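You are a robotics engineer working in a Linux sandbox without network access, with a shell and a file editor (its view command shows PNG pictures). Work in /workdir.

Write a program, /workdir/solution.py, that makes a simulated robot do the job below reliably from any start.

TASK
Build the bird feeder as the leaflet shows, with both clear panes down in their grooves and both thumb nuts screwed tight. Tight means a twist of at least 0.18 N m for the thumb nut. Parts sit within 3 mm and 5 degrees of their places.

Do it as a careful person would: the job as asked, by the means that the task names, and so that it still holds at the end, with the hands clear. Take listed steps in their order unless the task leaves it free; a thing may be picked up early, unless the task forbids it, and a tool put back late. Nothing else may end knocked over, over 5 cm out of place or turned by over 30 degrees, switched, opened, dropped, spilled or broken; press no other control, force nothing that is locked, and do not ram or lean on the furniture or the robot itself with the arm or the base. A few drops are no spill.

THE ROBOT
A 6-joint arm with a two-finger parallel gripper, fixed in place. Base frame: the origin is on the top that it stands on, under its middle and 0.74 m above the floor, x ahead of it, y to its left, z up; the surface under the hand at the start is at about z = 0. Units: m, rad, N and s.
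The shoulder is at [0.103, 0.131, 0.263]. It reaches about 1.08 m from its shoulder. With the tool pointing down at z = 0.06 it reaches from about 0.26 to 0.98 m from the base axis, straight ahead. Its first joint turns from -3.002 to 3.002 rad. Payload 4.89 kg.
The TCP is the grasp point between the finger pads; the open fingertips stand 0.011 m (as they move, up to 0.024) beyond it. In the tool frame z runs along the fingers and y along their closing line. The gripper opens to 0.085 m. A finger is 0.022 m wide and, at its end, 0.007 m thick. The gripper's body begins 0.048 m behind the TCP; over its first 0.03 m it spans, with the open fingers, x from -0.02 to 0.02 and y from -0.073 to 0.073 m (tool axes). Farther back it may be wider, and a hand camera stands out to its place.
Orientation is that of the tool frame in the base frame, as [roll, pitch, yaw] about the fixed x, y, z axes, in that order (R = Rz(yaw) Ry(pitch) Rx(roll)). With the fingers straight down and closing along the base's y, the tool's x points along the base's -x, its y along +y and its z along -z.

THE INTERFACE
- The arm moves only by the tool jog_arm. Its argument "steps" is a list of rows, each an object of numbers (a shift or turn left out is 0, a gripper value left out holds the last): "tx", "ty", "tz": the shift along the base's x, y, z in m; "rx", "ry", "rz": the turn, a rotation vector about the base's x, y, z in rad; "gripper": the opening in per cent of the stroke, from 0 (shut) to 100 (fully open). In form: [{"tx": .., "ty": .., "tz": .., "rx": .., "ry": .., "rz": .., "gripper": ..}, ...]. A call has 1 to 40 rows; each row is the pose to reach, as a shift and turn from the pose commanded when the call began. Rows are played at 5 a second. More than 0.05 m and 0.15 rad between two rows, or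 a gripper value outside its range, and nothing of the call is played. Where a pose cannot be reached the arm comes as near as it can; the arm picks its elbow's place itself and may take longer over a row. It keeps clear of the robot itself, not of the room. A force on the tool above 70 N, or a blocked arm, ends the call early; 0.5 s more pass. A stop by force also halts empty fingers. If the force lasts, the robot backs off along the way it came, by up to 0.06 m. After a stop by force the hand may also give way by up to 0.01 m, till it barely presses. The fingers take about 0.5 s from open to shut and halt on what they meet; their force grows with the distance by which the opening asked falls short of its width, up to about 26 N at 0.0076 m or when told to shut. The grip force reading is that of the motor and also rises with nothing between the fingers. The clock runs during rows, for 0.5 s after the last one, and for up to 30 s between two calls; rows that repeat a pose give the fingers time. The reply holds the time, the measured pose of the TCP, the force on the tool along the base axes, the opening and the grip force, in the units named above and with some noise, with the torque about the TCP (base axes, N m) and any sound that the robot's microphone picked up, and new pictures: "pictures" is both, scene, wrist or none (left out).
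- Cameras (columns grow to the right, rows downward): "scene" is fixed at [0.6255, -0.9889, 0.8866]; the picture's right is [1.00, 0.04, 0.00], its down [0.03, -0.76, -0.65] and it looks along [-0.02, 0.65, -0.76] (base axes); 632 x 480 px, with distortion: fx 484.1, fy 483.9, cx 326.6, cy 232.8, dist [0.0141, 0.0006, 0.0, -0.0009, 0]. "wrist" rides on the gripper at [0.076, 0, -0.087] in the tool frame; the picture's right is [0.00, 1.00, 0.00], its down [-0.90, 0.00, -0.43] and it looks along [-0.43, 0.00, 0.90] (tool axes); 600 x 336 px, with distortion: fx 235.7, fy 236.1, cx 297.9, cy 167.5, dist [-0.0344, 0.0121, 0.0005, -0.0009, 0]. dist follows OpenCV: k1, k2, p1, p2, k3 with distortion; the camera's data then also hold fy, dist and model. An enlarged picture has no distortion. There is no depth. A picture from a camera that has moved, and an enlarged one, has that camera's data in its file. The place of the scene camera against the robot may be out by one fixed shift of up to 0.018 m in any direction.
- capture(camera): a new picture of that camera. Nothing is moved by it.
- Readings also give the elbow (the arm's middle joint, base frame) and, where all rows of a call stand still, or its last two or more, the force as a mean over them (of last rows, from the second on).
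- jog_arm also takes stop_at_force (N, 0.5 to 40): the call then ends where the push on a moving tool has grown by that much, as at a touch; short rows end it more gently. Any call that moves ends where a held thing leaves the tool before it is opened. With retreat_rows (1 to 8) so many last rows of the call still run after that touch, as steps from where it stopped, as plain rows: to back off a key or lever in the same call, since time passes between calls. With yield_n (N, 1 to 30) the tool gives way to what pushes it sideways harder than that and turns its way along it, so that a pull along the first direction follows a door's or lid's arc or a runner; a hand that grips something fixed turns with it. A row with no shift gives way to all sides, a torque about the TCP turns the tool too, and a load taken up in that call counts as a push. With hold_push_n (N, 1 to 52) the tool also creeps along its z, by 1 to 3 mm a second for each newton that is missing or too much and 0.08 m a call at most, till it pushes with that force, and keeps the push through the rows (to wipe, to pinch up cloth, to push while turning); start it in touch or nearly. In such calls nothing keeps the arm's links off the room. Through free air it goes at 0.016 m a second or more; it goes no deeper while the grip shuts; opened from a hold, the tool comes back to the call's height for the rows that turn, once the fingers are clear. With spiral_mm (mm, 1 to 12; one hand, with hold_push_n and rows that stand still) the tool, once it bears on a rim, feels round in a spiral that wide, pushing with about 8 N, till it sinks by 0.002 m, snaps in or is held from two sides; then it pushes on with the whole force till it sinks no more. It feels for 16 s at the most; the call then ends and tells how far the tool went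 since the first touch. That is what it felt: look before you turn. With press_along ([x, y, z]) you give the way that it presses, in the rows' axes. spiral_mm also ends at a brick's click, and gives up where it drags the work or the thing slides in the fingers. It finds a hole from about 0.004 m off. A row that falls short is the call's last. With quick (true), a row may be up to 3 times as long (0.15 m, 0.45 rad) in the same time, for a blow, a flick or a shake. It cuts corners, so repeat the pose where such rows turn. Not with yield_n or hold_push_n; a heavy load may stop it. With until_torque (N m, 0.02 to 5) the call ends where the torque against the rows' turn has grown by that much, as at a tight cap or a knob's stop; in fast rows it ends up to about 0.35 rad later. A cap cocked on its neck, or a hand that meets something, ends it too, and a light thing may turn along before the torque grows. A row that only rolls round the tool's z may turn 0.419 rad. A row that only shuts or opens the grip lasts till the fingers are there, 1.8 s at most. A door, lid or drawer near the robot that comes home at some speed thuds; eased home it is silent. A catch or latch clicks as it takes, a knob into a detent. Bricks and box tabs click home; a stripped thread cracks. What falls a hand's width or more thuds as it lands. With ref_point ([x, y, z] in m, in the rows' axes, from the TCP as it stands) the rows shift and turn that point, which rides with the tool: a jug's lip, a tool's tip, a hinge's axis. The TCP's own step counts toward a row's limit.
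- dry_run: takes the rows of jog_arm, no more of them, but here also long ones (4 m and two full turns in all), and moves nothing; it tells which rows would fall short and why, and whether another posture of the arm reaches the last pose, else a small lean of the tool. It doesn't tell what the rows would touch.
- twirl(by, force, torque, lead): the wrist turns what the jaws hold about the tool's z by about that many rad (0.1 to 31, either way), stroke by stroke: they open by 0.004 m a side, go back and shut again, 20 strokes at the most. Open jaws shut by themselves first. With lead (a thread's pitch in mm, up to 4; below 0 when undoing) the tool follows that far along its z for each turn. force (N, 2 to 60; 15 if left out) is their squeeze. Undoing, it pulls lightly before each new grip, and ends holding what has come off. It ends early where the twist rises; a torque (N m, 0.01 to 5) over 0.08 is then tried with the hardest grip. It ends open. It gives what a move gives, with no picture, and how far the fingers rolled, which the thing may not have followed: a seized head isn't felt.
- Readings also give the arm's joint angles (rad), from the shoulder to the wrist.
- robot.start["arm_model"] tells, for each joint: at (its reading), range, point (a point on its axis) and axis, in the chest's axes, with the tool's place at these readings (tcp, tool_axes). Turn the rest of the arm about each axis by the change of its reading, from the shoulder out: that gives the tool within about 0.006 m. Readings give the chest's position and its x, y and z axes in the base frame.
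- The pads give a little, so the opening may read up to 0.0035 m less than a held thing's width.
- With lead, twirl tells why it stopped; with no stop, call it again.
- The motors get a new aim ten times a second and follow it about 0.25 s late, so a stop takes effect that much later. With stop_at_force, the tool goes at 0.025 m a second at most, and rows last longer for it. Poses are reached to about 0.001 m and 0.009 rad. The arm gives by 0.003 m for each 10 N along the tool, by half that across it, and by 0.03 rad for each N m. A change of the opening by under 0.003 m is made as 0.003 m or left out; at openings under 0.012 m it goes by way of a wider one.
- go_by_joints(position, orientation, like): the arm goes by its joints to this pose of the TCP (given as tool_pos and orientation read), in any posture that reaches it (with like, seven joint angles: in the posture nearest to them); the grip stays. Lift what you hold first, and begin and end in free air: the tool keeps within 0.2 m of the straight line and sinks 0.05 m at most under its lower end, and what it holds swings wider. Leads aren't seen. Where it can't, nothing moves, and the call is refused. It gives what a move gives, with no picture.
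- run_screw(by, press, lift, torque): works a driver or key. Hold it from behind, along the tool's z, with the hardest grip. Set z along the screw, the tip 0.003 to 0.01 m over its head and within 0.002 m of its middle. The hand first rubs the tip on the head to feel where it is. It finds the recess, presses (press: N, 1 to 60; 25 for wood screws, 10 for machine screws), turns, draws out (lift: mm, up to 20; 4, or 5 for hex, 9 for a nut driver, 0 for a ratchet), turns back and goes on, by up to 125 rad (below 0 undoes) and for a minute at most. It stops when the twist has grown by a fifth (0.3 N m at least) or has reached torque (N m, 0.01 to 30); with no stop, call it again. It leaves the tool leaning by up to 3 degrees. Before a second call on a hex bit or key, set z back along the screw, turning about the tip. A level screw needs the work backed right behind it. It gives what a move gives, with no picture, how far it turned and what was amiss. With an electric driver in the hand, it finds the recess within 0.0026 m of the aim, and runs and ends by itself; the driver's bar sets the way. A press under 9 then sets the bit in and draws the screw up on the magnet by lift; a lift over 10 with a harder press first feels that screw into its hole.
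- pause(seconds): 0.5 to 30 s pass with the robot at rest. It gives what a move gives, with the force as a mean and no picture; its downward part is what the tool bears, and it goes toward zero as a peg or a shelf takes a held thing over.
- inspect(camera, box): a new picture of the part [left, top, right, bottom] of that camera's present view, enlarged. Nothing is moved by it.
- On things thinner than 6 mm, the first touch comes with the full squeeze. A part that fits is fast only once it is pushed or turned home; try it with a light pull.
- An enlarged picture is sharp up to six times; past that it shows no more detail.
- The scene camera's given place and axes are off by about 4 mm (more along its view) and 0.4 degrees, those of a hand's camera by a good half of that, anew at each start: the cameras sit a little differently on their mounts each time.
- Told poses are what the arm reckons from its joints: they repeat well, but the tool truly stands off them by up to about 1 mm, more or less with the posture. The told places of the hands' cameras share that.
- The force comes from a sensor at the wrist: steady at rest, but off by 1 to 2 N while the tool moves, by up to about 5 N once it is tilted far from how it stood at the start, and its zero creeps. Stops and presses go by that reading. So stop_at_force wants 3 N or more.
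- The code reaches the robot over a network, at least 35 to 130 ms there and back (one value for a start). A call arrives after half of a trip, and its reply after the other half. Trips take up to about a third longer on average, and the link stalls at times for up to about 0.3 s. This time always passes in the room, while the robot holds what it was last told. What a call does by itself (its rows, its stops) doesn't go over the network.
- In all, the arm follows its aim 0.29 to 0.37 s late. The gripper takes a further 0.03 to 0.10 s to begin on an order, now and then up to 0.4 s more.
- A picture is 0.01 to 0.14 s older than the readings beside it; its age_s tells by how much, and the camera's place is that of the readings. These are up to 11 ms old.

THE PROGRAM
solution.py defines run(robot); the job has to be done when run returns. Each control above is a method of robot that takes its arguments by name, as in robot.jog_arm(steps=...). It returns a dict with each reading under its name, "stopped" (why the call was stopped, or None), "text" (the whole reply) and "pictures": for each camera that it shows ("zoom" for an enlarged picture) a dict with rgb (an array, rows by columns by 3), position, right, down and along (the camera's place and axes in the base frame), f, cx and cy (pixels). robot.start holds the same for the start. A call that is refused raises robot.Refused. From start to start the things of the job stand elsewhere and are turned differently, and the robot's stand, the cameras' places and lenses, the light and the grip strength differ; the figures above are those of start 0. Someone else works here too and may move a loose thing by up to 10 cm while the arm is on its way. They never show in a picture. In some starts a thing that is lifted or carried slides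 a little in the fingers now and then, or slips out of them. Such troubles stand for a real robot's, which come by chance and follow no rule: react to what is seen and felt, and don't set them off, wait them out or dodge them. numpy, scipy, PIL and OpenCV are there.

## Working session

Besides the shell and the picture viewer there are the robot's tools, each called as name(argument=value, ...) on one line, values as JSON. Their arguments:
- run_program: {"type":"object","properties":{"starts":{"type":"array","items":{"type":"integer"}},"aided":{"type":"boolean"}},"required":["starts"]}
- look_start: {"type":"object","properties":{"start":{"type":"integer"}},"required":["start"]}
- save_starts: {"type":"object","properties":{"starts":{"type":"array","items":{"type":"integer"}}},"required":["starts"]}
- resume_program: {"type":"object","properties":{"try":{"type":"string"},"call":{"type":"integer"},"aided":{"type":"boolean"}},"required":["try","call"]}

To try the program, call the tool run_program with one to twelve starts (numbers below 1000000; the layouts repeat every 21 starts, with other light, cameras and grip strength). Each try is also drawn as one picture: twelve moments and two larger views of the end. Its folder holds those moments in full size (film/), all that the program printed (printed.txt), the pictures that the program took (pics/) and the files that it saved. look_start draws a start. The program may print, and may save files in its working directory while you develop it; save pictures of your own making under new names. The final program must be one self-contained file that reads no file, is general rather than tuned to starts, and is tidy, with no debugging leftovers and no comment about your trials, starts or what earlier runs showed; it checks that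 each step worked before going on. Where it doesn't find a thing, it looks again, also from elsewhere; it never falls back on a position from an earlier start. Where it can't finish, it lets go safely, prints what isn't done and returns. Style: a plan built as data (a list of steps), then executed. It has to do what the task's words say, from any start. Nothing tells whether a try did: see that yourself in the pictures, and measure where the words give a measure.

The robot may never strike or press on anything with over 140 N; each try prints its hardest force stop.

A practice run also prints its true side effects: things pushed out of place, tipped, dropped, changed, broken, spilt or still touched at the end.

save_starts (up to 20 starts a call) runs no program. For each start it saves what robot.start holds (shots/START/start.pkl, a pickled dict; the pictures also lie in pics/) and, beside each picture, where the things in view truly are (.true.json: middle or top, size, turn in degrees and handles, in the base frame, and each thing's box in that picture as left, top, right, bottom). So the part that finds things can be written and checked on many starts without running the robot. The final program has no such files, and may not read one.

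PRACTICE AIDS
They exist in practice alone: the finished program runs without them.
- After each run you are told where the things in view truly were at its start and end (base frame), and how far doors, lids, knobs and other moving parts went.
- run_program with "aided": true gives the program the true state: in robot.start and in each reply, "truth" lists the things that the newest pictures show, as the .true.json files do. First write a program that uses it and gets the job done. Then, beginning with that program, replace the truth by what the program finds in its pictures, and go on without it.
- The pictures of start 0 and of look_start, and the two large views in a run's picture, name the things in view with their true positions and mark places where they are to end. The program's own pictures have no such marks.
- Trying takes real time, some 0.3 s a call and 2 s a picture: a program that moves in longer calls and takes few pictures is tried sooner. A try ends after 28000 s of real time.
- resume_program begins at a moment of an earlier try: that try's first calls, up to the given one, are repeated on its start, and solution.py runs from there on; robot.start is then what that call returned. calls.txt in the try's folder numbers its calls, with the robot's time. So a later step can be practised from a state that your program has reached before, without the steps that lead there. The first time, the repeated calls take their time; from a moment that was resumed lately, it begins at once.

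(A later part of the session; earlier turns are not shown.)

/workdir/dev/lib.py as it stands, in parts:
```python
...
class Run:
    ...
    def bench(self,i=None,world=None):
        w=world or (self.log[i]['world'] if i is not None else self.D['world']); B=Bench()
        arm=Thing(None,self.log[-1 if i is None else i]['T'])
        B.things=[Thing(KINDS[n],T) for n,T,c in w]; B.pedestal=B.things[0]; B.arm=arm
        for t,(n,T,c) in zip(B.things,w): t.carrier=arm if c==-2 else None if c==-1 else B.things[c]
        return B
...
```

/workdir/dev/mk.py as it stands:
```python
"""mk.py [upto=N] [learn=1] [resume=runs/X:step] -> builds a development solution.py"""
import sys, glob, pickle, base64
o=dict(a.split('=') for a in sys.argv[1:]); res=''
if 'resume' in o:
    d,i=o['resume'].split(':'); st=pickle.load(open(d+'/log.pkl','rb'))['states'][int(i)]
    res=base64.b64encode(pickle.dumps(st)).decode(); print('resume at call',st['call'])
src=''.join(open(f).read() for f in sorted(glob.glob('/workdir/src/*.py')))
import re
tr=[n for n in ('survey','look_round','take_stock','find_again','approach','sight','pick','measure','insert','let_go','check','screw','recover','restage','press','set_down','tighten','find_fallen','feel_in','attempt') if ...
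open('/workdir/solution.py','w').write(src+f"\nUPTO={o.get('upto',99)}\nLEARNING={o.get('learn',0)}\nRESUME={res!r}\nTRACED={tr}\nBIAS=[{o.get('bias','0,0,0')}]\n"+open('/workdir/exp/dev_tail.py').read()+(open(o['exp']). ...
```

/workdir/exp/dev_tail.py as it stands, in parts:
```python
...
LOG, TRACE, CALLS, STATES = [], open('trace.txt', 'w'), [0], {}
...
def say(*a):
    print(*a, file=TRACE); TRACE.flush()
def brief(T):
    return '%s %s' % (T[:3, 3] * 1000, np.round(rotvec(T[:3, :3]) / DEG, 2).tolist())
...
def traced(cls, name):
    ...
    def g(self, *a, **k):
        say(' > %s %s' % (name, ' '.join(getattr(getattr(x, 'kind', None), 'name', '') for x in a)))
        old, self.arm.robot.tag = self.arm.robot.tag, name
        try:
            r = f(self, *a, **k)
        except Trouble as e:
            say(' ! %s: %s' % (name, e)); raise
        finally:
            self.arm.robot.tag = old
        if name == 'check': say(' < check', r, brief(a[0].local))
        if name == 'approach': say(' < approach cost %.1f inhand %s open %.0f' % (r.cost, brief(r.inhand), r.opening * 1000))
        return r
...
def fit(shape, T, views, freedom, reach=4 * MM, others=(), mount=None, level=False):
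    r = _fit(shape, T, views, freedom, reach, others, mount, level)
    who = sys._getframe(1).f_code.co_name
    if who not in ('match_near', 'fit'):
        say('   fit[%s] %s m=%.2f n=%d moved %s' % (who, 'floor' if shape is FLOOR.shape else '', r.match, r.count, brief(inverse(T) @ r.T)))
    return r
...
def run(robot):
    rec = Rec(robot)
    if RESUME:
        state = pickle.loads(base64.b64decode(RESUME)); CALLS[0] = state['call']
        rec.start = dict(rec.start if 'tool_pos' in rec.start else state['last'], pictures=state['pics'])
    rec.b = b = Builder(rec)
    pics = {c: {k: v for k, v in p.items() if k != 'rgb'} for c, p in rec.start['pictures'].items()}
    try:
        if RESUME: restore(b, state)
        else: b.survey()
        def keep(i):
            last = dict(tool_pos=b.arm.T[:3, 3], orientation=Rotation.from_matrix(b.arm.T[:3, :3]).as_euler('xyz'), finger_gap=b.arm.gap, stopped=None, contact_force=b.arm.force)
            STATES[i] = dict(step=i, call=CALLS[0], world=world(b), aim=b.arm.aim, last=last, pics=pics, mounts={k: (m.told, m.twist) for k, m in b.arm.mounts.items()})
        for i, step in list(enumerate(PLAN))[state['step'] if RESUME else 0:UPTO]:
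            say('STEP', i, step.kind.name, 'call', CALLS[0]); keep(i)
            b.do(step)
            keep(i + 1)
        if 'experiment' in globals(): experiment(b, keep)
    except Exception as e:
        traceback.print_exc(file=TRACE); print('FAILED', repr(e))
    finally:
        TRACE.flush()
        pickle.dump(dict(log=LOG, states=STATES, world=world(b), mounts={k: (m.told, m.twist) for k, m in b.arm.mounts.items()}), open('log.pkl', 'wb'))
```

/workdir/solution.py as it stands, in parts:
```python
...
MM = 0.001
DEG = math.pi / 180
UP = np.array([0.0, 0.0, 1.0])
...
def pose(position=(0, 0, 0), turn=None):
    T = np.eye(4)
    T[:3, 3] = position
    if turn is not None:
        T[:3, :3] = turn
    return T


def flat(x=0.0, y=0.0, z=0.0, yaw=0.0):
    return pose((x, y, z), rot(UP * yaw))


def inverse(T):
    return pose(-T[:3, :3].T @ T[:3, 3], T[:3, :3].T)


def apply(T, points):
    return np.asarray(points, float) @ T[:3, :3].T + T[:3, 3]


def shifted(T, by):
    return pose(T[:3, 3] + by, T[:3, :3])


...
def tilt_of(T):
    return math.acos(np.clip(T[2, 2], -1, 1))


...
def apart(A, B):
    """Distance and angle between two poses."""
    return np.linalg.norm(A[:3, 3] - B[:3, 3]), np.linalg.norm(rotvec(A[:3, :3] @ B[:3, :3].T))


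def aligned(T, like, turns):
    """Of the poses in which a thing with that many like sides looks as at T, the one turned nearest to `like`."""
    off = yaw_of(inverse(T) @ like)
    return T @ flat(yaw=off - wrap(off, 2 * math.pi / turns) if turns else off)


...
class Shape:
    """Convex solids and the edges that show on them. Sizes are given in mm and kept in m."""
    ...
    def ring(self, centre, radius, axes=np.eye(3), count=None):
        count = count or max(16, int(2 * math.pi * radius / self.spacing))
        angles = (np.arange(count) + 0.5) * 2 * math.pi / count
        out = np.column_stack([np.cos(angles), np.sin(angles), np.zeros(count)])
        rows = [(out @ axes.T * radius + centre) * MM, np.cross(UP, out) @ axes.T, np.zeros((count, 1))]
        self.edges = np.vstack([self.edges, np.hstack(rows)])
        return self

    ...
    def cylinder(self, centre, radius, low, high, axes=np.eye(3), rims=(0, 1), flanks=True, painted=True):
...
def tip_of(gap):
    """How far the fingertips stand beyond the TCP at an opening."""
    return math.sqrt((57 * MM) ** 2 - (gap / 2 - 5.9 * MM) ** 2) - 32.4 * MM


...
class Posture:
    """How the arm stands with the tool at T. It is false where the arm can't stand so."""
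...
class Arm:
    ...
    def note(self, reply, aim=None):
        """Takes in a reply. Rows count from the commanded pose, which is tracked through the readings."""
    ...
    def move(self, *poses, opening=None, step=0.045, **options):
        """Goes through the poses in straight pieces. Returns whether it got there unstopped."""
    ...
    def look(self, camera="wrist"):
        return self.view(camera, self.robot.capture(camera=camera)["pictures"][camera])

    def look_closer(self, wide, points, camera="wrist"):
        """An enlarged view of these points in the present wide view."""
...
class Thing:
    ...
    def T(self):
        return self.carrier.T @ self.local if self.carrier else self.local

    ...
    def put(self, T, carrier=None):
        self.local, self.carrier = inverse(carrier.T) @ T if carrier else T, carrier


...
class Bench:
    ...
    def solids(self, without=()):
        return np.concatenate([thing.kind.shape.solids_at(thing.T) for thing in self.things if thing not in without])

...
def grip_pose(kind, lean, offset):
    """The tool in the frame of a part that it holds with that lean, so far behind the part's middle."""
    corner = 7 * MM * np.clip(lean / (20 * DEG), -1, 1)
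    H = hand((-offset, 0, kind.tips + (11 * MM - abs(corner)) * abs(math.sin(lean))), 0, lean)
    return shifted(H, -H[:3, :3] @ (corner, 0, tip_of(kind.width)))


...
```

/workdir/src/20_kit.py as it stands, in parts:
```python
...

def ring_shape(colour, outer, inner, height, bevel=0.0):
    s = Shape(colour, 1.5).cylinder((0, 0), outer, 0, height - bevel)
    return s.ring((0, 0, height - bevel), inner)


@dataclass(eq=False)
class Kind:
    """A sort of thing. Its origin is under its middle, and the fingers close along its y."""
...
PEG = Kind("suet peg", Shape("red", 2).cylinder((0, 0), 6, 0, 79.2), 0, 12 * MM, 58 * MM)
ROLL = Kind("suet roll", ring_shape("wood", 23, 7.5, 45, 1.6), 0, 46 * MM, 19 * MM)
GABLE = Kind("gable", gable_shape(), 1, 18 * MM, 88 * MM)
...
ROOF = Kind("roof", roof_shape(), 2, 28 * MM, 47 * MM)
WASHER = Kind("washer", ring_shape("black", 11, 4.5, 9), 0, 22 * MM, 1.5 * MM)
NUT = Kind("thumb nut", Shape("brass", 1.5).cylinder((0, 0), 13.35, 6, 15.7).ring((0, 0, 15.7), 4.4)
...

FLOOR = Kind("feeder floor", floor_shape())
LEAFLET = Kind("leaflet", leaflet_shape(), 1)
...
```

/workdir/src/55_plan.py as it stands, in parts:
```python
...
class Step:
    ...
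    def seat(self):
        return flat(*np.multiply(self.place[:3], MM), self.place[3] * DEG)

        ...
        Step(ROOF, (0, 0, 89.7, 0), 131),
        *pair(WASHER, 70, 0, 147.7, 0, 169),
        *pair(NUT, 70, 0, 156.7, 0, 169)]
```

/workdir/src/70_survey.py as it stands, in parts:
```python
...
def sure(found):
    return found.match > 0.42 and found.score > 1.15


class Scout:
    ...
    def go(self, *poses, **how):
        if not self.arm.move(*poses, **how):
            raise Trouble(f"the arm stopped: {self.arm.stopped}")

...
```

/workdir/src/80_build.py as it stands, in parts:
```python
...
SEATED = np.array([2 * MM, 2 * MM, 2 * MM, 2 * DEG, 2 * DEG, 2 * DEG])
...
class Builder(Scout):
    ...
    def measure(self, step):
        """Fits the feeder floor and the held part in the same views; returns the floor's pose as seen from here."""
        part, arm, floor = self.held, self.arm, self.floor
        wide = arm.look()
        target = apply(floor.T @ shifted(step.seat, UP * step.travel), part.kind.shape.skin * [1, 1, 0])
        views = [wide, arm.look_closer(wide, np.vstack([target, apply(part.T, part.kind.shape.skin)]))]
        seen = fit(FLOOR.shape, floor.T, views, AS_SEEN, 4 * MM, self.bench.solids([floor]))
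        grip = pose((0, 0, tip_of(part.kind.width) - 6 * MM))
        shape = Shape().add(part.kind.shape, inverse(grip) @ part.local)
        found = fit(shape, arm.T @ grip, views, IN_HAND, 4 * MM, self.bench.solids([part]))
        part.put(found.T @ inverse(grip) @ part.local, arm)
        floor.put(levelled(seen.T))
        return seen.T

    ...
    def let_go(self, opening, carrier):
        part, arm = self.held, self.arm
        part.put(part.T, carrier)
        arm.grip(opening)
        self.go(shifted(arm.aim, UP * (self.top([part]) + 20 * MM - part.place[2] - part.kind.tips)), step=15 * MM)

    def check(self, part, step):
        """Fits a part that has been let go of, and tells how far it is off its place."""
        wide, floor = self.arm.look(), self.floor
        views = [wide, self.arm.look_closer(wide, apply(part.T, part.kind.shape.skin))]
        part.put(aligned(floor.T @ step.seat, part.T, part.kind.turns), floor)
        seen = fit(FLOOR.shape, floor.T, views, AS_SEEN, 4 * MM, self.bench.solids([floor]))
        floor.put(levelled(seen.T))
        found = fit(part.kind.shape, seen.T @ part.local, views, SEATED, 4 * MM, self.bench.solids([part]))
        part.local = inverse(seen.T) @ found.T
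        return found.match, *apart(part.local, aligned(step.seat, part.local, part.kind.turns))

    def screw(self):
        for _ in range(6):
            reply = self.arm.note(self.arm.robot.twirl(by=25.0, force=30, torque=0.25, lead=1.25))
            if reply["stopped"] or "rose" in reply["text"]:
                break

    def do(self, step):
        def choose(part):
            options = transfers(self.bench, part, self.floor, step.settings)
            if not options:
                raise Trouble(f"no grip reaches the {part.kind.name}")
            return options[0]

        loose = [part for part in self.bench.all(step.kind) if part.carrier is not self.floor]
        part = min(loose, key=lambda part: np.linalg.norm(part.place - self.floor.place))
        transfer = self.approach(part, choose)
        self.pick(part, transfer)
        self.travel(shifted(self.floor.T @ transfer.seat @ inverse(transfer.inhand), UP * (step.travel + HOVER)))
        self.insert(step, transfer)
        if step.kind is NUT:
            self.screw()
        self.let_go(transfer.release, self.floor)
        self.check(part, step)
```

View /workdir/dev/o.png

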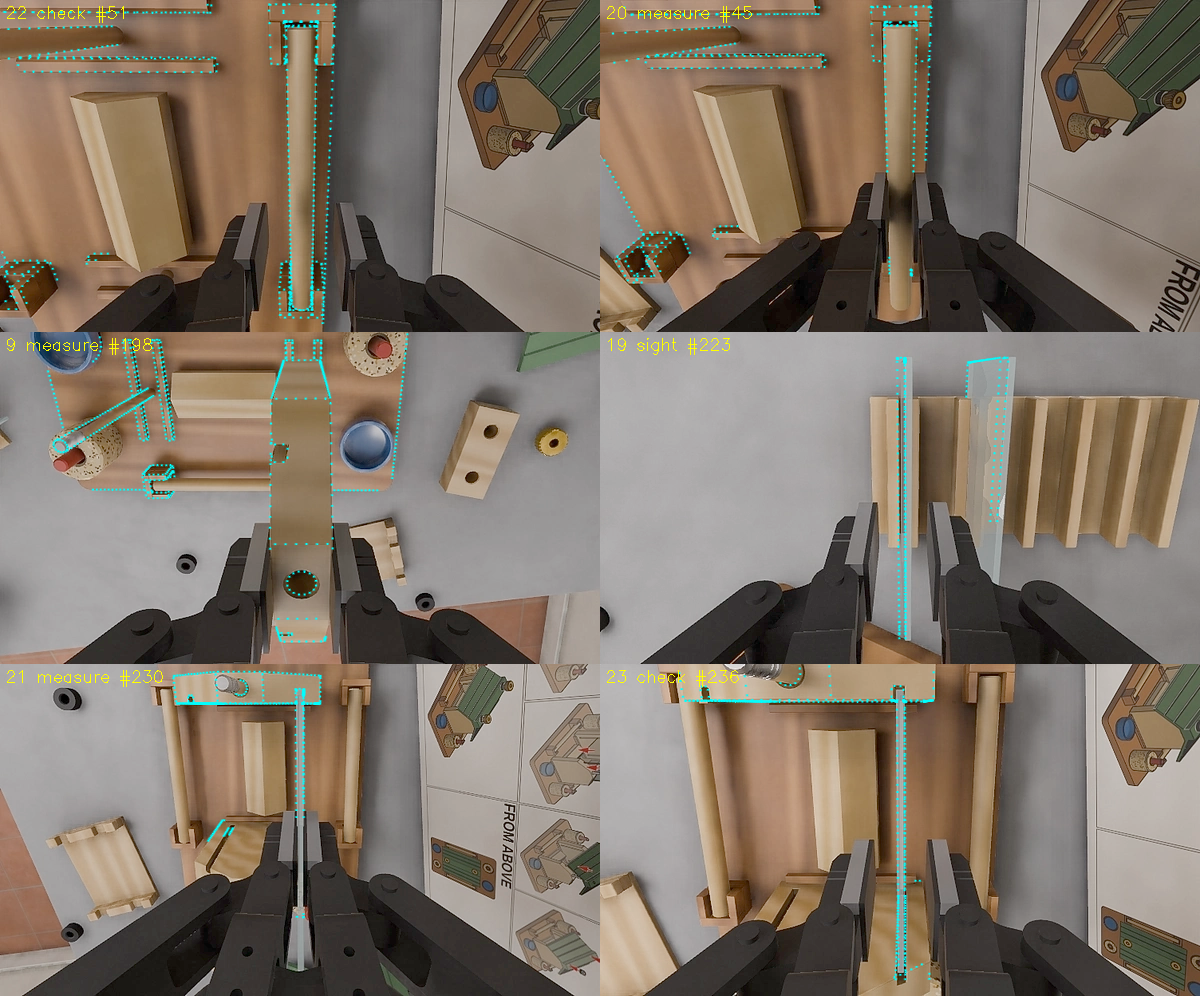

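```bash
cd /workdir; python3 - <<'E'
p='src/20_kit.py'; s=open(p).read()
a=s.index('WASHER = Kind('); b=s.index('FLOOR = Kind(')
s=s[:a]+'''WASHER = Kind("washer", Shape("black", 1.5).cylinder((0, 0), 11, 0.4, 8.6).ring((0, 0, 8.2), 4.5),
              0, 22 * MM, 1.5 * MM)
NUT = Kind("thumb nut", Shape("brass", 1.5).cylinder((0, 0), 13.5, 5.8, 15.2, rims=(0,)).ring((0, 0, 16), 12.65)
           .ring((0, 0, 16), 4.8).cylinder((0, 0), 8, 0, 6, rims=(), flanks=False, painted=False), 0, 27 * MM, 6 * MM)

'''+s[b:]
s=s.replace('''def ring_shape(colour, outer, inner, height, bevel=0.0):
    s = Shape(colour, 1.5).cylinder((0, 0), outer, 0, height - bevel)
    return s.ring((0, 0, height - bevel), inner)


''','')
s=s.replace('ring_shape("wood", 23, 7.5, 45, 1.6), 0','Shape("wood", 1.5).cylinder((0, 0), 23, 0, 43.4).ring((0, 0, 43.4), 7.5), 0')
open(p,'w').write(s)
p='src/70_survey.py'; s=open(p).read()
s=s.replace("return found.match > 0.42 and found.score > 1.15","return found.match > 0.42 and found.score > 1.15 or found.match > 0.85 and found.count > 60")
open(p,'w').write(s)
p='src/55_plan.py'; s=open(p).read()
s=s.replace("147.7, 0, 169","148, 0, 169").replace("156.7, 0, 169","156.8, 0, 169")
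open(p,'w').write(s)
p='src/80_build.py'; s=open(p).read()
a=s.index("    def screw("); b=s.index("    def do(")
s=s[:a]+'''    def screw(self, part, transfer):
        arm = self.arm
        if tilt_of(arm.T) < 178 * DEG:
            self.let_go(transfer.release, self.floor)
            facing = Posture(arm.T).swing
            take = flat(*part.place, facing) @ grip_pose(NUT, 0.0, 0.0)
            self.go(shifted(take, UP * 25 * MM))
            self.sight_on_floor(part)
            take = flat(*part.place, facing) @ grip_pose(NUT, 0.0, 0.0)
            self.go(shifted(take, UP * 25 * MM))
            arm.move(take, step=5 * MM, stop_at_force=6)
            part.put(part.T, arm)
        for _ in range(6):
            arm.note(arm.robot.twirl(by=25.0, force=30, torque=0.25, lead=1.25))
            if arm.stopped:
                break

    def sight_on_floor(self, part):
        wide = self.arm.look()
        views = [wide, self.arm.look_closer(wide, apply(part.T, part.kind.shape.skin))]
        part.put(fit(part.kind.shape, part.T, views, SEATED, 3 * MM, self.bench.solids([part])).T, self.floor)

'''+s[b:]
s=s.replace("            self.screw()\n","            self.screw(part, transfer)\n")
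s=s.replace('''        part.local = inverse(seen.T) @ found.T
        return found.match, *apart(part.local, aligned(step.seat, part.local, part.kind.turns))''','''        local = inverse(seen.T) @ found.T
        return round(found.match, 2), (local[:3, 3] - step.seat[:3, 3]) / MM, round(tilt_of(local) / DEG, 1)''')
s=s.replace('''        grip = pose((0, 0, tip_of(part.kind.width) - 6 * MM))
''','''        arm.look_closer(arm.look("scene"), np.vstack([target, apply(part.T, part.kind.shape.skin)]), "scene")
        grip = pose((0, 0, tip_of(part.kind.width) - 6 * MM))
''')
open(p,'w').write(s)
p='exp/dev_tail.py'; s=open(p).read()
s=s.replace("            b.do(step)\n",'''            try:
                b.do(step)
            except Trouble as e:
                print('step', i, step.kind.name, 'call', CALLS[0], str(e)[:150]); say('TROUBLE', e); rec.tag = 'trouble'
                b.arm.look(); b.arm.look('scene')
                lost = b.held
                if lost: b.bench.things.remove(lost)
                b.arm.move(shifted(b.arm.aim, UP * 0.06), opening=0.06)
                b.arm.look(); b.arm.look_closer(b.arm.look('scene'), b.arm.T[:3, 3] + np.array([[.12, .12, 0], [-.12, -.12, -.25]]), 'scene')
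''')
s=s.replace("if name == 'check': say(' < check', r, brief(a[0].local))","if name == 'check': say(' < check', *r)")
open(p,'w').write(s)
E
python3 dev/mk.py; python3 -c "import ast;ast.parse(open('solution.py').read())"
```

```text
(no output)
```

run_program(starts=[1,2,3,4,5,6,7,8,9,10,11,12], aided=true)

```text
start 1: the program ran to its end; ended at 1124 s after 461 calls; force stops 0; side effects: bt nut0 on the floor; picture: runs/014_start1/film.png
truly, at the start (base frame, m): feeder floor middle [0.556, -0.264, 0.085], turned -46.0 degrees; gable middle [0.381, -0.084, 0.061], turned -158.0 degrees; hopper pane middle [0.299, -0.118, 0.044], turned -68.0 degrees; perch middle [0.429, -0.451, 0.02], turned -34.0 degrees; suet peg middle [0.634, -0.572, 0.045], turned -14.0 degrees; suet roll middle [0.763, -0.684, 0.023], turned -32.0 degrees; water dish middle [0.235, -0.182, 0.017], turned -32.0 degrees; sealing washer middle [0.641, -0.698, 0.005], turned -20.0 degrees; gable middle [0.434, -0.063, 0.061], turned -158.0 degrees; hopper pane middle [0.336, -0.103, 0.044], turned -68.0 degrees; perch middle [0.454, -0.415, 0.02], turned -34.0 degrees; suet peg middle [0.645, -0.526, 0.045], turned -14.0 degrees; suet roll middle [0.514, -0.547, 0.023], turned -48.0 degrees; water dish middle [0.178, -0.249, 0.017], turned -83.0 degrees; sealing washer middle [0.313, -0.411, 0.005], turned 94.0 degrees; seed wedge middle [0.28, -0.331, 0.013], turned -75.0 degrees
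truly, at the end (base frame, m): feeder floor middle [0.573, -0.278, 0.085], turned -30.0 degrees; gable middle [0.513, -0.242, 0.073], turned -30.0 degrees; perch middle [0.531, -0.352, 0.036], turned -30.0 degrees; suet peg middle [0.44, -0.252, 0.046], turned 15.0 degrees; suet roll middle [0.441, -0.25, 0.041], turned -29.0 degrees; water dish middle [0.661, -0.382, 0.023], turned 9.0 degrees; sealing washer middle [0.475, -0.211, 0.023], turned 67.0 degrees; gable middle [0.634, -0.313, 0.073], turned 149.0 degrees; hopper pane middle [0.546, -0.285, 0.039], turned -121.0 degrees; perch middle [0.616, -0.205, 0.036], turned -30.0 degrees; suet peg middle [0.706, -0.305, 0.046], turned 15.0 degrees; suet roll middle [0.704, -0.305, 0.041], turned -5.0 degrees; water dish middle [0.484, -0.175, 0.023], turned -23.0 degrees; sealing washer middle [0.588, -0.356, 0.029], turned -86.0 degrees; seed wedge middle [0.573, -0.279, 0.031], turned -31.0 degrees; feeder roof middle [0.469, -0.413, 0.032], turned -39.0 degrees
step 10 gable call 243 the gable doesn't go into its place
step 11 pane call 299 the pane doesn't go into its place
step 13 roof call 369 the roof doesn't go into its place
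step 16 thumb nut call 438 the thumb nut is nowhere to be seen
step 17 thumb nut call 455 the thumb nut is nowhere to be seen

start 2: the program ran to its end; ended at 753 s after 400 calls; force stops 0; side effects: none; picture: runs/014_start2/film.png
truly, at the start (base frame, m): feeder floor middle [0.536, -0.296, 0.085], turned -42.0 degrees; gable middle [0.315, -0.086, 0.061], turned -104.0 degrees; hopper pane middle [0.293, -0.172, 0.044], turned -14.0 degrees; perch middle [0.393, -0.437, 0.02], turned -54.0 degrees; suet peg middle [0.494, -0.539, 0.045], turned -54.0 degrees; suet roll middle [0.663, -0.505, 0.023], turned -41.0 degrees; water dish middle [0.276, -0.404, 0.017], turned 43.0 degrees; sealing washer middle [0.658, -0.591, 0.005], turned -106.0 degrees; gable middle [0.329, -0.031, 0.061], turned -104.0 degrees; hopper pane middle [0.303, -0.133, 0.044], turned -14.0 degrees; perch middle [0.429, -0.411, 0.02], turned -54.0 degrees; suet peg middle [0.533, -0.51, 0.045], turned -54.0 degrees; suet roll middle [0.606, -0.675, 0.023], turned 12.0 degrees; water dish middle [0.188, -0.196, 0.017], turned 109.0 degrees; sealing washer middle [0.731, -0.25, 0.005], turned 178.0 degrees; seed wedge middle [0.296, -0.332, 0.013], turned -51.0 degrees
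truly, at the end (base frame, m): feeder floor middle [0.542, -0.305, 0.085], turned -44.0 degrees; gable middle [0.593, -0.353, 0.073], turned 137.0 degrees; hopper pane middle [0.653, -0.226, 0.011], turned -39.0 degrees; perch middle [0.484, -0.367, 0.036], turned -44.0 degrees; suet peg middle [0.418, -0.249, 0.046], turned -43.0 degrees; suet roll middle [0.666, -0.36, 0.041], turned -39.0 degrees; water dish middle [0.603, -0.425, 0.023], turned 74.0 degrees; sealing washer middle [0.492, -0.256, 0.06], turned -109.0 degrees; gable middle [0.316, -0.076, 0.035], turned -111.0 degrees; hopper pane middle [0.519, -0.313, 0.04], turned -27.0 degrees; perch middle [0.601, -0.243, 0.036], turned -43.0 degrees; suet peg middle [0.666, -0.361, 0.046], turned -43.0 degrees; suet roll middle [0.42, -0.247, 0.041], turned 12.0 degrees; water dish middle [0.479, -0.184, 0.023], turned 170.0 degrees; sealing washer middle [0.593, -0.353, 0.133], turned 168.0 degrees; seed wedge middle [0.543, -0.305, 0.031], turned -43.0 degrees
step 10 gable call 222 the arm stopped: stopped in row 6: the held thing left the tool; the commanded pose is now the measured one
step 11 pane call 284 the pane doesn't go into its place
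step 13 roof call 316 the arm stopped: stopped in row 7: the held thing left the tool; the commanded pose is now the measured one
step 16 thumb nut call 368 the arm stopped: stopped in row 10: the held thing left the tool; the commanded pose is now the measured one

start 3: the program ran to its end; ended at 881 s after 354 calls; force stops 0; side effects: none; picture: runs/014_start3/film.png
truly, at the start (base frame, m): feeder floor middle [0.565, -0.273, 0.085], turned -40.0 degrees; gable middle [0.385, -0.077, 0.061], turned -143.0 degrees; hopper pane middle [0.314, -0.13, 0.044], turned -53.0 degrees; perch middle [0.405, -0.459, 0.02], turned -37.0 degrees; suet peg middle [0.482, -0.547, 0.045], turned -48.0 degrees; suet roll middle [0.848, -0.667, 0.023], turned 37.0 degrees; water dish middle [0.269, -0.199, 0.017], turned -16.0 degrees; sealing washer middle [0.772, -0.595, 0.005], turned 8.0 degrees; gable middle [0.431, -0.043, 0.061], turned -143.0 degrees; hopper pane middle [0.346, -0.106, 0.044], turned -53.0 degrees; perch middle [0.431, -0.423, 0.02], turned -37.0 degrees; suet peg middle [0.518, -0.515, 0.045], turned -48.0 degrees; suet roll middle [0.72, -0.704, 0.023], turned 177.0 degrees; water dish middle [0.294, 0.005, 0.017], turned -50.0 degrees; sealing washer middle [0.593, -0.535, 0.005], turned 120.0 degrees; seed wedge middle [0.328, -0.278, 0.013], turned -34.0 degrees
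truly, at the end (base frame, m): feeder floor middle [0.562, -0.27, 0.085], turned -39.0 degrees; gable middle [0.617, -0.314, 0.073], turned 141.0 degrees; perch middle [0.51, -0.337, 0.036], turned -39.0 degrees; suet peg middle [0.434, -0.225, 0.046], turned -36.0 degrees; suet roll middle [0.433, -0.226, 0.041], turned 89.0 degrees; water dish middle [0.634, -0.386, 0.023], turned 5.0 degrees; sealing washer middle [0.508, -0.227, 0.152], turned 14.0 degrees; gable middle [0.508, -0.226, 0.073], turned -39.0 degrees; perch middle [0.616, -0.205, 0.036], turned -39.0 degrees; suet peg middle [0.69, -0.316, 0.046], turned -24.0 degrees; suet roll middle [0.689, -0.315, 0.041], turned -162.0 degrees; water dish middle [0.492, -0.154, 0.023], turned -74.0 degrees; sealing washer middle [0.616, -0.315, 0.152], turned 126.0 degrees; feeder roof middle [0.563, -0.271, 0.119], turned -39.0 degrees; thumb nut middle [0.508, -0.227, 0.165], turned 34.0 degrees; thumb nut middle [0.617, -0.314, 0.165], turned 166.0 degrees

start 4: the program ran to its end; ended at 677 s after 340 calls; force stops 0; side effects: bt washer1 on the floor; picture: runs/014_start4/film.png
truly, at the start (base frame, m): feeder floor middle [0.526, -0.285, 0.085], turned -49.0 degrees; gable middle [0.355, -0.056, 0.061], turned -141.0 degrees; hopper pane middle [0.286, -0.112, 0.044], turned -51.0 degrees; perch middle [0.376, -0.441, 0.02], turned -56.0 degrees; suet peg middle [0.481, -0.543, 0.045], turned -36.0 degrees; suet roll middle [0.719, -0.659, 0.023], turned -116.0 degrees; water dish middle [0.238, -0.32, 0.017], turned 139.0 degrees; sealing washer middle [0.657, -0.475, 0.005], turned -14.0 degrees; gable middle [0.399, -0.019, 0.061], turned -141.0 degrees; hopper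 pane middle [0.317, -0.087, 0.044], turned -51.0 degrees; perch middle [0.412, -0.417, 0.02], turned -56.0 degrees; suet peg middle [0.509, -0.504, 0.045], turned -36.0 degrees; suet roll middle [0.629, -0.691, 0.023], turned -43.0 degrees; water dish middle [0.189, -0.152, 0.017], turned -32.0 degrees; sealing washer middle [0.639, -0.561, 0.005], turned 46.0 degrees; seed wedge middle [0.3, -0.287, 0.013], turned -46.0 degrees
truly, at the end (base frame, m): feeder floor middle [0.521, -0.284, 0.085], turned -49.0 degrees; perch middle [0.456, -0.34, 0.036], turned -49.0 degrees; suet peg middle [0.403, -0.217, 0.046], turned -15.0 degrees; suet roll middle [0.403, -0.215, 0.041], turned -121.0 degrees; gable middle [0.475, -0.231, 0.073], turned -50.0 degrees; water dish middle [0.47, -0.158, 0.023], turned 9.0 degrees; seed wedge middle [0.317, -0.286, 0.013], turned -31.0 degrees; feeder roof middle [0.521, -0.284, 0.119], turned -50.0 degrees; thumb nut middle [0.585, -0.629, 0.008], turned -65.0 degrees; peg block middle [0.495, -0.523, 0.013], turned -36.0 degrees; perch rest middle [0.394, -0.429, 0.011], turned -56.0 degrees
step 0 seed wedge call 27 the arm stopped: stopped in row 9: the held thing left the tool; the commanded pose is now the measured one
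step 17 thumb nut call 334 the arm stopped: stopped in row 4: the held thing left the tool; the commanded pose is now the measured one

start 5: the program ran to its end; ended at 855 s after 424 calls; force stops 0; side effects: none; picture: runs/014_start5/film.png
truly, at the start (base frame, m): feeder floor middle [0.268, 0.533, 0.085], turned 56.0 degrees; gable middle [0.069, 0.337, 0.061], turned -38.0 degrees; hopper pane middle [0.138, 0.282, 0.044], turned 52.0 degrees; perch middle [0.483, 0.404, 0.02], turned 47.0 degrees; suet peg middle [0.578, 0.504, 0.045], turned 39.0 degrees; suet roll middle [0.704, 0.769, 0.023], turned 143.0 degrees; water dish middle [0.239, 0.21, 0.017], turned -11.0 degrees; sealing washer middle [0.518, 0.614, 0.005], turned 57.0 degrees; gable middle [0.024, 0.372, 0.061], turned -38.0 degrees; hopper pane middle [0.107, 0.306, 0.044], turned 52.0 degrees; perch middle [0.451, 0.434, 0.02], turned 47.0 degrees; suet peg middle [0.548, 0.542, 0.045], turned 39.0 degrees; suet roll middle [0.684, 0.628, 0.023], turned 101.0 degrees; water dish middle [0.332, 0.243, 0.017], turned 176.0 degrees; sealing washer middle [0.74, 0.693, 0.005], turned 122.0 degrees; seed wedge middle [0.301, 0.325, 0.013], turned 45.0 degrees
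truly, at the end (base frame, m): feeder floor middle [0.288, 0.558, 0.085], turned 55.0 degrees; gable middle [0.271, 0.62, 0.088], turned -126.0 degrees; hopper pane middle [0.294, 0.54, 0.059], turned 54.0 degrees; perch middle [0.358, 0.508, 0.036], turned 55.0 degrees; suet peg middle [0.252, 0.427, 0.046], turned 59.0 degrees; suet roll middle [0.253, 0.425, 0.041], turned 149.0 degrees; water dish middle [0.178, 0.478, 0.023], turned 29.0 degrees; sealing washer middle [0.357, 0.581, 0.026], turned 68.0 degrees; gable middle [0.022, 0.374, 0.061], turned -38.0 degrees; hopper pane middle [0.239, 0.551, 0.037], turned 53.0 degrees; perch middle [0.219, 0.608, 0.036], turned 55.0 degrees; suet peg middle [0.325, 0.689, 0.046], turned 57.0 degrees; suet roll middle [0.323, 0.688, 0.041], turned 126.0 degrees; water dish middle [0.397, 0.638, 0.023], turned -161.0 degrees; sealing washer middle [0.25, 0.462, 0.023], turned 123.0 degrees; seed wedge middle [0.288, 0.558, 0.031], turned 53.0 degrees
step 9 gable call 232 the gable doesn't go into its place
step 10 gable call 245 the arm stopped: stopped in row 5: the held thing left the tool; the commanded pose is now the measured one
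step 13 roof call 337 the roof doesn't go into its place

start 6: the program ran to its end; ended at 1030 s after 392 calls; force stops 0; side effects: none; picture: runs/014_start6/film.png
truly, at the start (base frame, m): feeder floor middle [0.508, -0.302, 0.085], turned -31.0 degrees; gable middle [0.355, -0.089, 0.061], turned -140.0 degrees; hopper pane middle [0.287, -0.147, 0.044], turned -50.0 degrees; perch middle [0.394, -0.505, 0.02], turned -59.0 degrees; suet peg middle [0.465, -0.61, 0.045], turned -57.0 degrees; suet roll middle [0.565, -0.632, 0.023], turned -163.0 degrees; water dish middle [0.223, -0.418, 0.017], turned 7.0 degrees; sealing washer middle [0.523, -0.677, 0.005], turned -128.0 degrees; gable middle [0.398, -0.052, 0.061], turned -140.0 degrees; hopper pane middle [0.318, -0.121, 0.044], turned -50.0 degrees; perch middle [0.432, -0.483, 0.02], turned -59.0 degrees; suet peg middle [0.505, -0.584, 0.045], turned -57.0 degrees; suet roll middle [0.724, -0.797, 0.023], turned 13.0 degrees; water dish middle [0.225, -0.189, 0.017], turned 118.0 degrees; sealing washer middle [0.598, -0.688, 0.005], turned 152.0 degrees; seed wedge middle [0.306, -0.381, 0.013], turned -56.0 degrees
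truly, at the end (base frame, m): feeder floor middle [0.505, -0.3, 0.085], turned -32.0 degrees; perch middle [0.461, -0.372, 0.036], turned -32.0 degrees; suet peg middle [0.372, -0.271, 0.046], turned -48.0 degrees; suet roll middle [0.639, -0.328, 0.041], turned -150.0 degrees; water dish middle [0.419, -0.193, 0.023], turned 50.0 degrees; sealing washer middle [0.564, -0.337, 0.152], turned -116.0 degrees; gable middle [0.446, -0.263, 0.073], turned -32.0 degrees; perch middle [0.55, -0.228, 0.036], turned -32.0 degrees; suet peg middle [0.637, -0.329, 0.046], turned -32.0 degrees; suet roll middle [0.37, -0.271, 0.041], turned 72.0 degrees; water dish middle [0.194, -0.122, 0.017], turned 116.0 degrees; sealing washer middle [0.446, -0.264, 0.152], turned 164.0 degrees; feeder roof middle [0.506, -0.3, 0.119], turned 148.0 degrees; thumb nut middle [0.564, -0.337, 0.165], turned 134.0 degrees; thumb nut middle [0.446, -0.263, 0.165], turned -163.0 degrees; slotted stand middle [0.342, -0.1, 0.013], turned -50.0 degrees
step 3 water dish call 80 no grip reaches the water dish

start 7: the program ran to its end; ended at 981 s after 422 calls; force stops 1, the hardest at 70 N; side effects: none; picture: runs/014_start7/film.png
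truly, at the start (base frame, m): feeder floor middle [0.519, -0.328, 0.085], turned -42.0 degrees; gable middle [0.351, -0.044, 0.061], turned -127.0 degrees; hopper pane middle [0.297, -0.115, 0.044], turned -37.0 degrees; perch middle [0.375, -0.49, 0.02], turned -31.0 degrees; suet peg middle [0.447, -0.584, 0.045], turned -55.0 degrees; suet roll middle [0.541, -0.665, 0.023], turned 5.0 degrees; water dish middle [0.16, -0.329, 0.017], turned 178.0 degrees; sealing washer middle [0.616, -0.773, 0.005], turned -12.0 degrees; gable middle [0.385, 0.001, 0.061], turned -127.0 degrees; hopper pane middle [0.321, -0.083, 0.044], turned -37.0 degrees; perch middle [0.397, -0.452, 0.02], turned -31.0 degrees; suet peg middle [0.486, -0.557, 0.045], turned -55.0 degrees; suet roll middle [0.668, -0.73, 0.023], turned 53.0 degrees; water dish middle [0.253, -0.201, 0.017], turned -27.0 degrees; sealing washer middle [0.67, -0.469, 0.005], turned -88.0 degrees; seed wedge middle [0.288, -0.309, 0.013], turned -54.0 degrees
truly, at the end (base frame, m): feeder floor middle [0.536, -0.32, 0.085], turned -35.0 degrees; gable middle [0.593, -0.36, 0.073], turned 144.0 degrees; hopper pane middle [0.558, -0.29, 0.068], turned -35.0 degrees; perch middle [0.486, -0.389, 0.036], turned -36.0 degrees; suet peg middle [0.406, -0.28, 0.046], turned -35.0 degrees; suet roll middle [0.668, -0.355, 0.041], turned 28.0 degrees; water dish middle [0.457, -0.208, 0.023], turned -128.0 degrees; sealing washer middle [0.607, -0.714, 0.005], turned -7.0 degrees; gable middle [0.479, -0.279, 0.073], turned -36.0 degrees; hopper pane middle [0.506, -0.344, 0.036], turned 53.0 degrees; perch middle [0.586, -0.25, 0.036], turned -35.0 degrees; suet peg middle [0.666, -0.357, 0.046], turned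 -37.0 degrees; suet roll middle [0.405, -0.28, 0.041], turned 62.0 degrees; water dish middle [0.615, -0.43, 0.023], turned -1.0 degrees; sealing washer middle [0.492, -0.448, 0.011], turned -45.0 degrees; seed wedge middle [0.536, -0.32, 0.031], turned -35.0 degrees
step 12 pane call 283 the pane doesn't go into its place
step 13 roof call 333 the roof doesn't go into its place
step 14 washer call 364 the arm stopped: stopped in row 2: the force on the tool passed its limit at 70 N (the readings are from after the stop); the commanded pose is now th
step 15 washer call 378 the arm stopped: stopped in row 8: the held thing left the tool; the commanded pose is now the measured one

start 8: the program ran to its end; ended at 907 s after 376 calls; force stops 0; side effects: none; picture: runs/014_start8/film.png
truly, at the start (base frame, m): feeder floor middle [0.527, -0.312, 0.085], turned -45.0 degrees; gable middle [0.343, -0.101, 0.061], turned -159.0 degrees; hopper pane middle [0.26, -0.132, 0.044], turned -69.0 degrees; perch middle [0.392, -0.456, 0.02], turned -49.0 degrees; suet peg middle [0.48, -0.562, 0.045], turned -35.0 degrees; suet roll middle [0.626, -0.698, 0.023], turned -26.0 degrees; water dish middle [0.279, -0.427, 0.017], turned -146.0 degrees; sealing washer middle [0.432, -0.62, 0.005], turned -36.0 degrees; gable middle [0.396, -0.081, 0.061], turned -159.0 degrees; hopper pane middle [0.297, -0.118, 0.044], turned -69.0 degrees; perch middle [0.426, -0.427, 0.02], turned -49.0 degrees; suet peg middle [0.508, -0.523, 0.045], turned -35.0 degrees; suet roll middle [0.791, -0.703, 0.023], turned 89.0 degrees; water dish middle [0.171, -0.28, 0.017], turned -63.0 degrees; sealing washer middle [0.75, -0.417, 0.005], turned 134.0 degrees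; seed wedge middle [0.265, -0.256, 0.013], turned -38.0 degrees
truly, at the end (base frame, m): feeder floor middle [0.526, -0.311, 0.085], turned -45.0 degrees; gable middle [0.477, -0.261, 0.073], turned -45.0 degrees; hopper pane middle [0.26, -0.133, 0.044], turned -69.0 degrees; perch middle [0.467, -0.371, 0.036], turned -45.0 degrees; suet peg middle [0.404, -0.252, 0.046], turned -30.0 degrees; suet roll middle [0.648, -0.369, 0.041], turned -11.0 degrees; water dish middle [0.584, -0.432, 0.023], turned -115.0 degrees; sealing washer middle [0.477, -0.261, 0.152], turned -21.0 degrees; gable middle [0.576, -0.36, 0.073], turned 135.0 degrees; hopper pane middle [0.502, -0.335, 0.068], turned -45.0 degrees; perch middle [0.587, -0.251, 0.036], turned -45.0 degrees; suet peg middle [0.649, -0.37, 0.046], turned -15.0 degrees; suet roll middle [0.403, -0.252, 0.041], turned 118.0 degrees; water dish middle [0.467, -0.188, 0.023], turned -3.0 degrees; sealing washer middle [0.576, -0.36, 0.152], turned 133.0 degrees; seed wedge middle [0.527, -0.311, 0.031], turned 135.0 degrees
step 11 pane call 248 the pane doesn't stay in sight

start 9: the program ran to its end; ended at 853 s after 337 calls; force stops 0; side effects: none; picture: runs/014_start9/film.png
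truly, at the start (base frame, m): feeder floor middle [0.573, -0.311, 0.085], turned -39.0 degrees; gable middle [0.35, -0.056, 0.061], turned -106.0 degrees; hopper pane middle [0.325, -0.141, 0.044], turned -16.0 degrees; perch middle [0.453, -0.478, 0.02], turned -46.0 degrees; suet peg middle [0.535, -0.564, 0.045], turned -46.0 degrees; suet roll middle [0.713, -0.772, 0.023], turned -162.0 degrees; water dish middle [0.276, -0.368, 0.017], turned 85.0 degrees; sealing washer middle [0.373, -0.481, 0.005], turned 149.0 degrees; gable middle [0.366, -0.002, 0.061], turned -106.0 degrees; hopper pane middle [0.336, -0.103, 0.044], turned -16.0 degrees; perch middle [0.484, -0.448, 0.02], turned -46.0 degrees; suet peg middle [0.57, -0.53, 0.045], turned -46.0 degrees; suet roll middle [0.86, -0.668, 0.023], turned -106.0 degrees; water dish middle [0.243, -0.209, 0.017], turned 40.0 degrees; sealing washer middle [0.726, -0.452, 0.005], turned -127.0 degrees; seed wedge middle [0.379, -0.352, 0.013], turned -57.0 degrees
truly, at the end (base frame, m): feeder floor middle [0.573, -0.309, 0.085], turned -40.0 degrees; gable middle [0.627, -0.355, 0.073], turned 140.0 degrees; hopper pane middle [0.597, -0.283, 0.068], turned -40.0 degrees; perch middle [0.519, -0.375, 0.036], turned -40.0 degrees; suet peg middle [0.446, -0.262, 0.046], turned -37.0 degrees; suet roll middle [0.775, -0.836, 0.023], turned -162.0 degrees; water dish middle [0.641, -0.425, 0.023], turned 120.0 degrees; sealing washer middle [0.519, -0.265, 0.133], turned 172.0 degrees; gable middle [0.519, -0.265, 0.073], turned -40.0 degrees; hopper pane middle [0.55, -0.338, 0.068], turned -40.0 degrees; perch middle [0.627, -0.244, 0.036], turned -40.0 degrees; suet peg middle [0.7, -0.357, 0.046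], turned -23.0 degrees; suet roll middle [0.701, -0.356, 0.041], turned -160.0 degrees; water dish middle [0.504, -0.193, 0.023], turned 75.0 degrees; sealing washer middle [0.627, -0.354, 0.133], turned -125.0 degrees; seed wedge middle [0.573, -0.31, 0.031], turned -39.0 degrees
step 8 suet roll call 175 no grip reaches the suet roll
step 13 roof call 253 no grip reaches the roof

start 10: the program ran to its end; ended at 1008 s after 391 calls; force stops 0; side effects: none; picture: runs/014_start10/film.png
truly, at the start (base frame, m): feeder floor middle [0.552, -0.271, 0.085], turned -47.0 degrees; gable middle [0.351, -0.098, 0.061], turned -127.0 degrees; hopper pane middle [0.298, -0.169, 0.044], turned -37.0 degrees; perch middle [0.389, -0.431, 0.02], turned -57.0 degrees; suet peg middle [0.477, -0.56, 0.045], turned -52.0 degrees; suet roll middle [0.667, -0.546, 0.023], turned -82.0 degrees; water dish middle [0.331, 0.079, 0.017], turned -149.0 degrees; sealing washer middle [0.78, -0.692, 0.005], turned 106.0 degrees; gable middle [0.385, -0.052, 0.061], turned -127.0 degrees; hopper pane middle [0.322, -0.137, 0.044], turned -37.0 degrees; perch middle [0.426, -0.407, 0.02], turned -57.0 degrees; suet peg middle [0.514, -0.53, 0.045], turned -52.0 degrees; suet roll middle [0.568, -0.624, 0.023], turned -158.0 degrees; water dish middle [0.184, -0.187, 0.017], turned -7.0 degrees; sealing washer middle [0.714, -0.648, 0.005], turned 19.0 degrees; seed wedge middle [0.285, -0.273, 0.013], turned -36.0 degrees
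truly, at the end (base frame, m): feeder floor middle [0.55, -0.269, 0.085], turned -49.0 degrees; gable middle [0.597, -0.322, 0.073], turned 131.0 degrees; hopper pane middle [0.523, -0.293, 0.068], turned -49.0 degrees; perch middle [0.486, -0.324, 0.036], turned -49.0 degrees; suet peg middle [0.432, -0.202, 0.046], turned -34.0 degrees; suet roll middle [0.668, -0.335, 0.041], turned -72.0 degrees; water dish middle [0.501, -0.144, 0.023], turned -168.0 degrees; sealing washer middle [0.504, -0.216, 0.152], turned 117.0 degrees; gable middle [0.504, -0.217, 0.073], turned -49.0 degrees; suet roll middle [0.432, -0.201, 0.041], turned -147.0 degrees; water dish middle [0.133, -0.2, 0.017], turned -7.0 degrees; sealing washer middle [0.596, -0.321, 0.152], turned 29.0 degrees; seed wedge middle [0.55, -0.27, 0.031], turned -49.0 degrees; feeder roof middle [0.551, -0.27, 0.119], turned 131.0 degrees; thumb nut middle [0.596, -0.322, 0.165], turned 25.0 degrees; thumb nut middle [0.504, -0.216, 0.165], turned 157.0 degrees
step 3 water dish call 120 the water dish doesn't stay in sight

start 11: the program ran to its end; ended at 844 s after 351 calls; force stops 0; side effects: none; picture: runs/014_start11/film.png
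truly, at the start (base frame, m): feeder floor middle [0.576, -0.26, 0.085], turned -45.0 degrees; gable middle [0.405, -0.055, 0.061], turned -148.0 degrees; hopper pane middle [0.33, -0.102, 0.044], turned -58.0 degrees; perch middle [0.408, -0.449, 0.02], turned -41.0 degrees; suet peg middle [0.513, -0.505, 0.045], turned -55.0 degrees; suet roll middle [0.648, -0.586, 0.023], turned 117.0 degrees; water dish middle [0.213, -0.235, 0.017], turned -136.0 degrees; sealing washer middle [0.691, -0.754, 0.005], turned 139.0 degrees; gable middle [0.453, -0.025, 0.061], turned -148.0 degrees; hopper pane middle [0.364, -0.081, 0.044], turned -58.0 degrees; perch middle [0.437, -0.416, 0.02], turned -41.0 degrees; suet peg middle [0.553, -0.478, 0.045], turned -55.0 degrees; suet roll middle [0.722, -0.67, 0.023], turned -147.0 degrees; water dish middle [0.253, -0.172, 0.017], turned -31.0 degrees; sealing washer middle [0.573, -0.666, 0.005], turned -90.0 degrees; seed wedge middle [0.292, -0.32, 0.013], turned -3.0 degrees
truly, at the end (base frame, m): feeder floor middle [0.574, -0.261, 0.085], turned -45.0 degrees; gable middle [0.525, -0.211, 0.073], turned -45.0 degrees; hopper pane middle [0.549, -0.286, 0.068], turned -45.0 degrees; perch middle [0.515, -0.321, 0.036], turned -45.0 degrees; suet peg middle [0.452, -0.202, 0.046], turned -45.0 degrees; suet roll middle [0.697, -0.319, 0.041], turned 131.0 degrees; water dish middle [0.516, -0.139, 0.023], turned -91.0 degrees; sealing washer middle [0.524, -0.212, 0.152], turned 153.0 degrees; gable middle [0.624, -0.31, 0.073], turned 135.0 degrees; perch middle [0.635, -0.201, 0.036], turned -45.0 degrees; suet peg middle [0.697, -0.32, 0.046], turned -45.0 degrees; suet roll middle [0.451, -0.201, 0.041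], turned -133.0 degrees; water dish middle [0.634, -0.383, 0.023], turned -16.0 degrees; sealing washer middle [0.624, -0.31, 0.152], turned -74.0 degrees; seed wedge middle [0.575, -0.261, 0.031], turned -45.0 degrees; feeder roof middle [0.574, -0.261, 0.119], turned 135.0 degrees

start 12: the program ran to its end; ended at 1322 s after 449 calls; force stops 0; side effects: none; picture: runs/014_start12/film.png
truly, at the start (base frame, m): feeder floor middle [0.62, 0.001, 0.085], turned -12.0 degrees; gable middle [0.364, 0.022, 0.061], turned -103.0 degrees; hopper pane middle [0.343, -0.065, 0.044], turned -13.0 degrees; perch middle [0.617, -0.213, 0.02], turned 6.0 degrees; suet peg middle [0.749, -0.218, 0.045], turned -7.0 degrees; suet roll middle [1.072, -0.193, 0.023], turned -119.0 degrees; water dish middle [0.452, -0.255, 0.017], turned -168.0 degrees; sealing washer middle [0.629, -0.271, 0.005], turned -110.0 degrees; gable middle [0.377, 0.077, 0.061], turned -103.0 degrees; hopper pane middle [0.352, -0.026, 0.044], turned -13.0 degrees; perch middle [0.613, -0.169, 0.02], turned 6.0 degrees; suet peg middle [0.754, -0.17, 0.045], turned -7.0 degrees; suet roll middle [0.823, -0.241, 0.023], turned -116.0 degrees; water dish middle [0.17, -0.072, 0.017], turned 37.0 degrees; sealing washer middle [0.873, -0.144, 0.005], turned 166.0 degrees; seed wedge middle [0.454, -0.172, 0.013], turned 7.0 degrees
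truly, at the end (base frame, m): feeder floor middle [0.61, 0.012, 0.085], turned -12.0 degrees; hopper pane middle [0.598, -0.036, 0.05], turned -12.0 degrees; perch middle [0.592, -0.072, 0.036], turned -12.0 degrees; suet peg middle [0.475, -0.006, 0.046], turned 3.0 degrees; suet roll middle [0.476, -0.007, 0.041], turned -15.0 degrees; water dish middle [0.727, -0.059, 0.023], turned -134.0 degrees; sealing washer middle [0.677, -0.003, 0.114], turned -92.0 degrees; gable middle [0.714, -0.024, 0.073], turned 174.0 degrees; hopper pane middle [0.629, 0.073, 0.039], turned -15.0 degrees; perch middle [0.628, 0.095, 0.036], turned -12.0 degrees; suet roll middle [0.747, 0.029, 0.041], turned -97.0 degrees; water dish middle [0.493, 0.082, 0.023], turned 86.0 degrees; sealing washer middle [0.541, 0.026, 0.114], turned 170.0 degrees; feeder roof middle [0.609, 0.012, 0.081], turned -12.0 degrees; thumb nut middle [0.541, 0.026, 0.165], turned 111.0 degrees; thumb nut middle [0.678, -0.003, 0.165], turned -123.0 degrees
step 9 gable call 234 the gable doesn't go into its place
step 10 gable call 284 the gable doesn't go into its place
```

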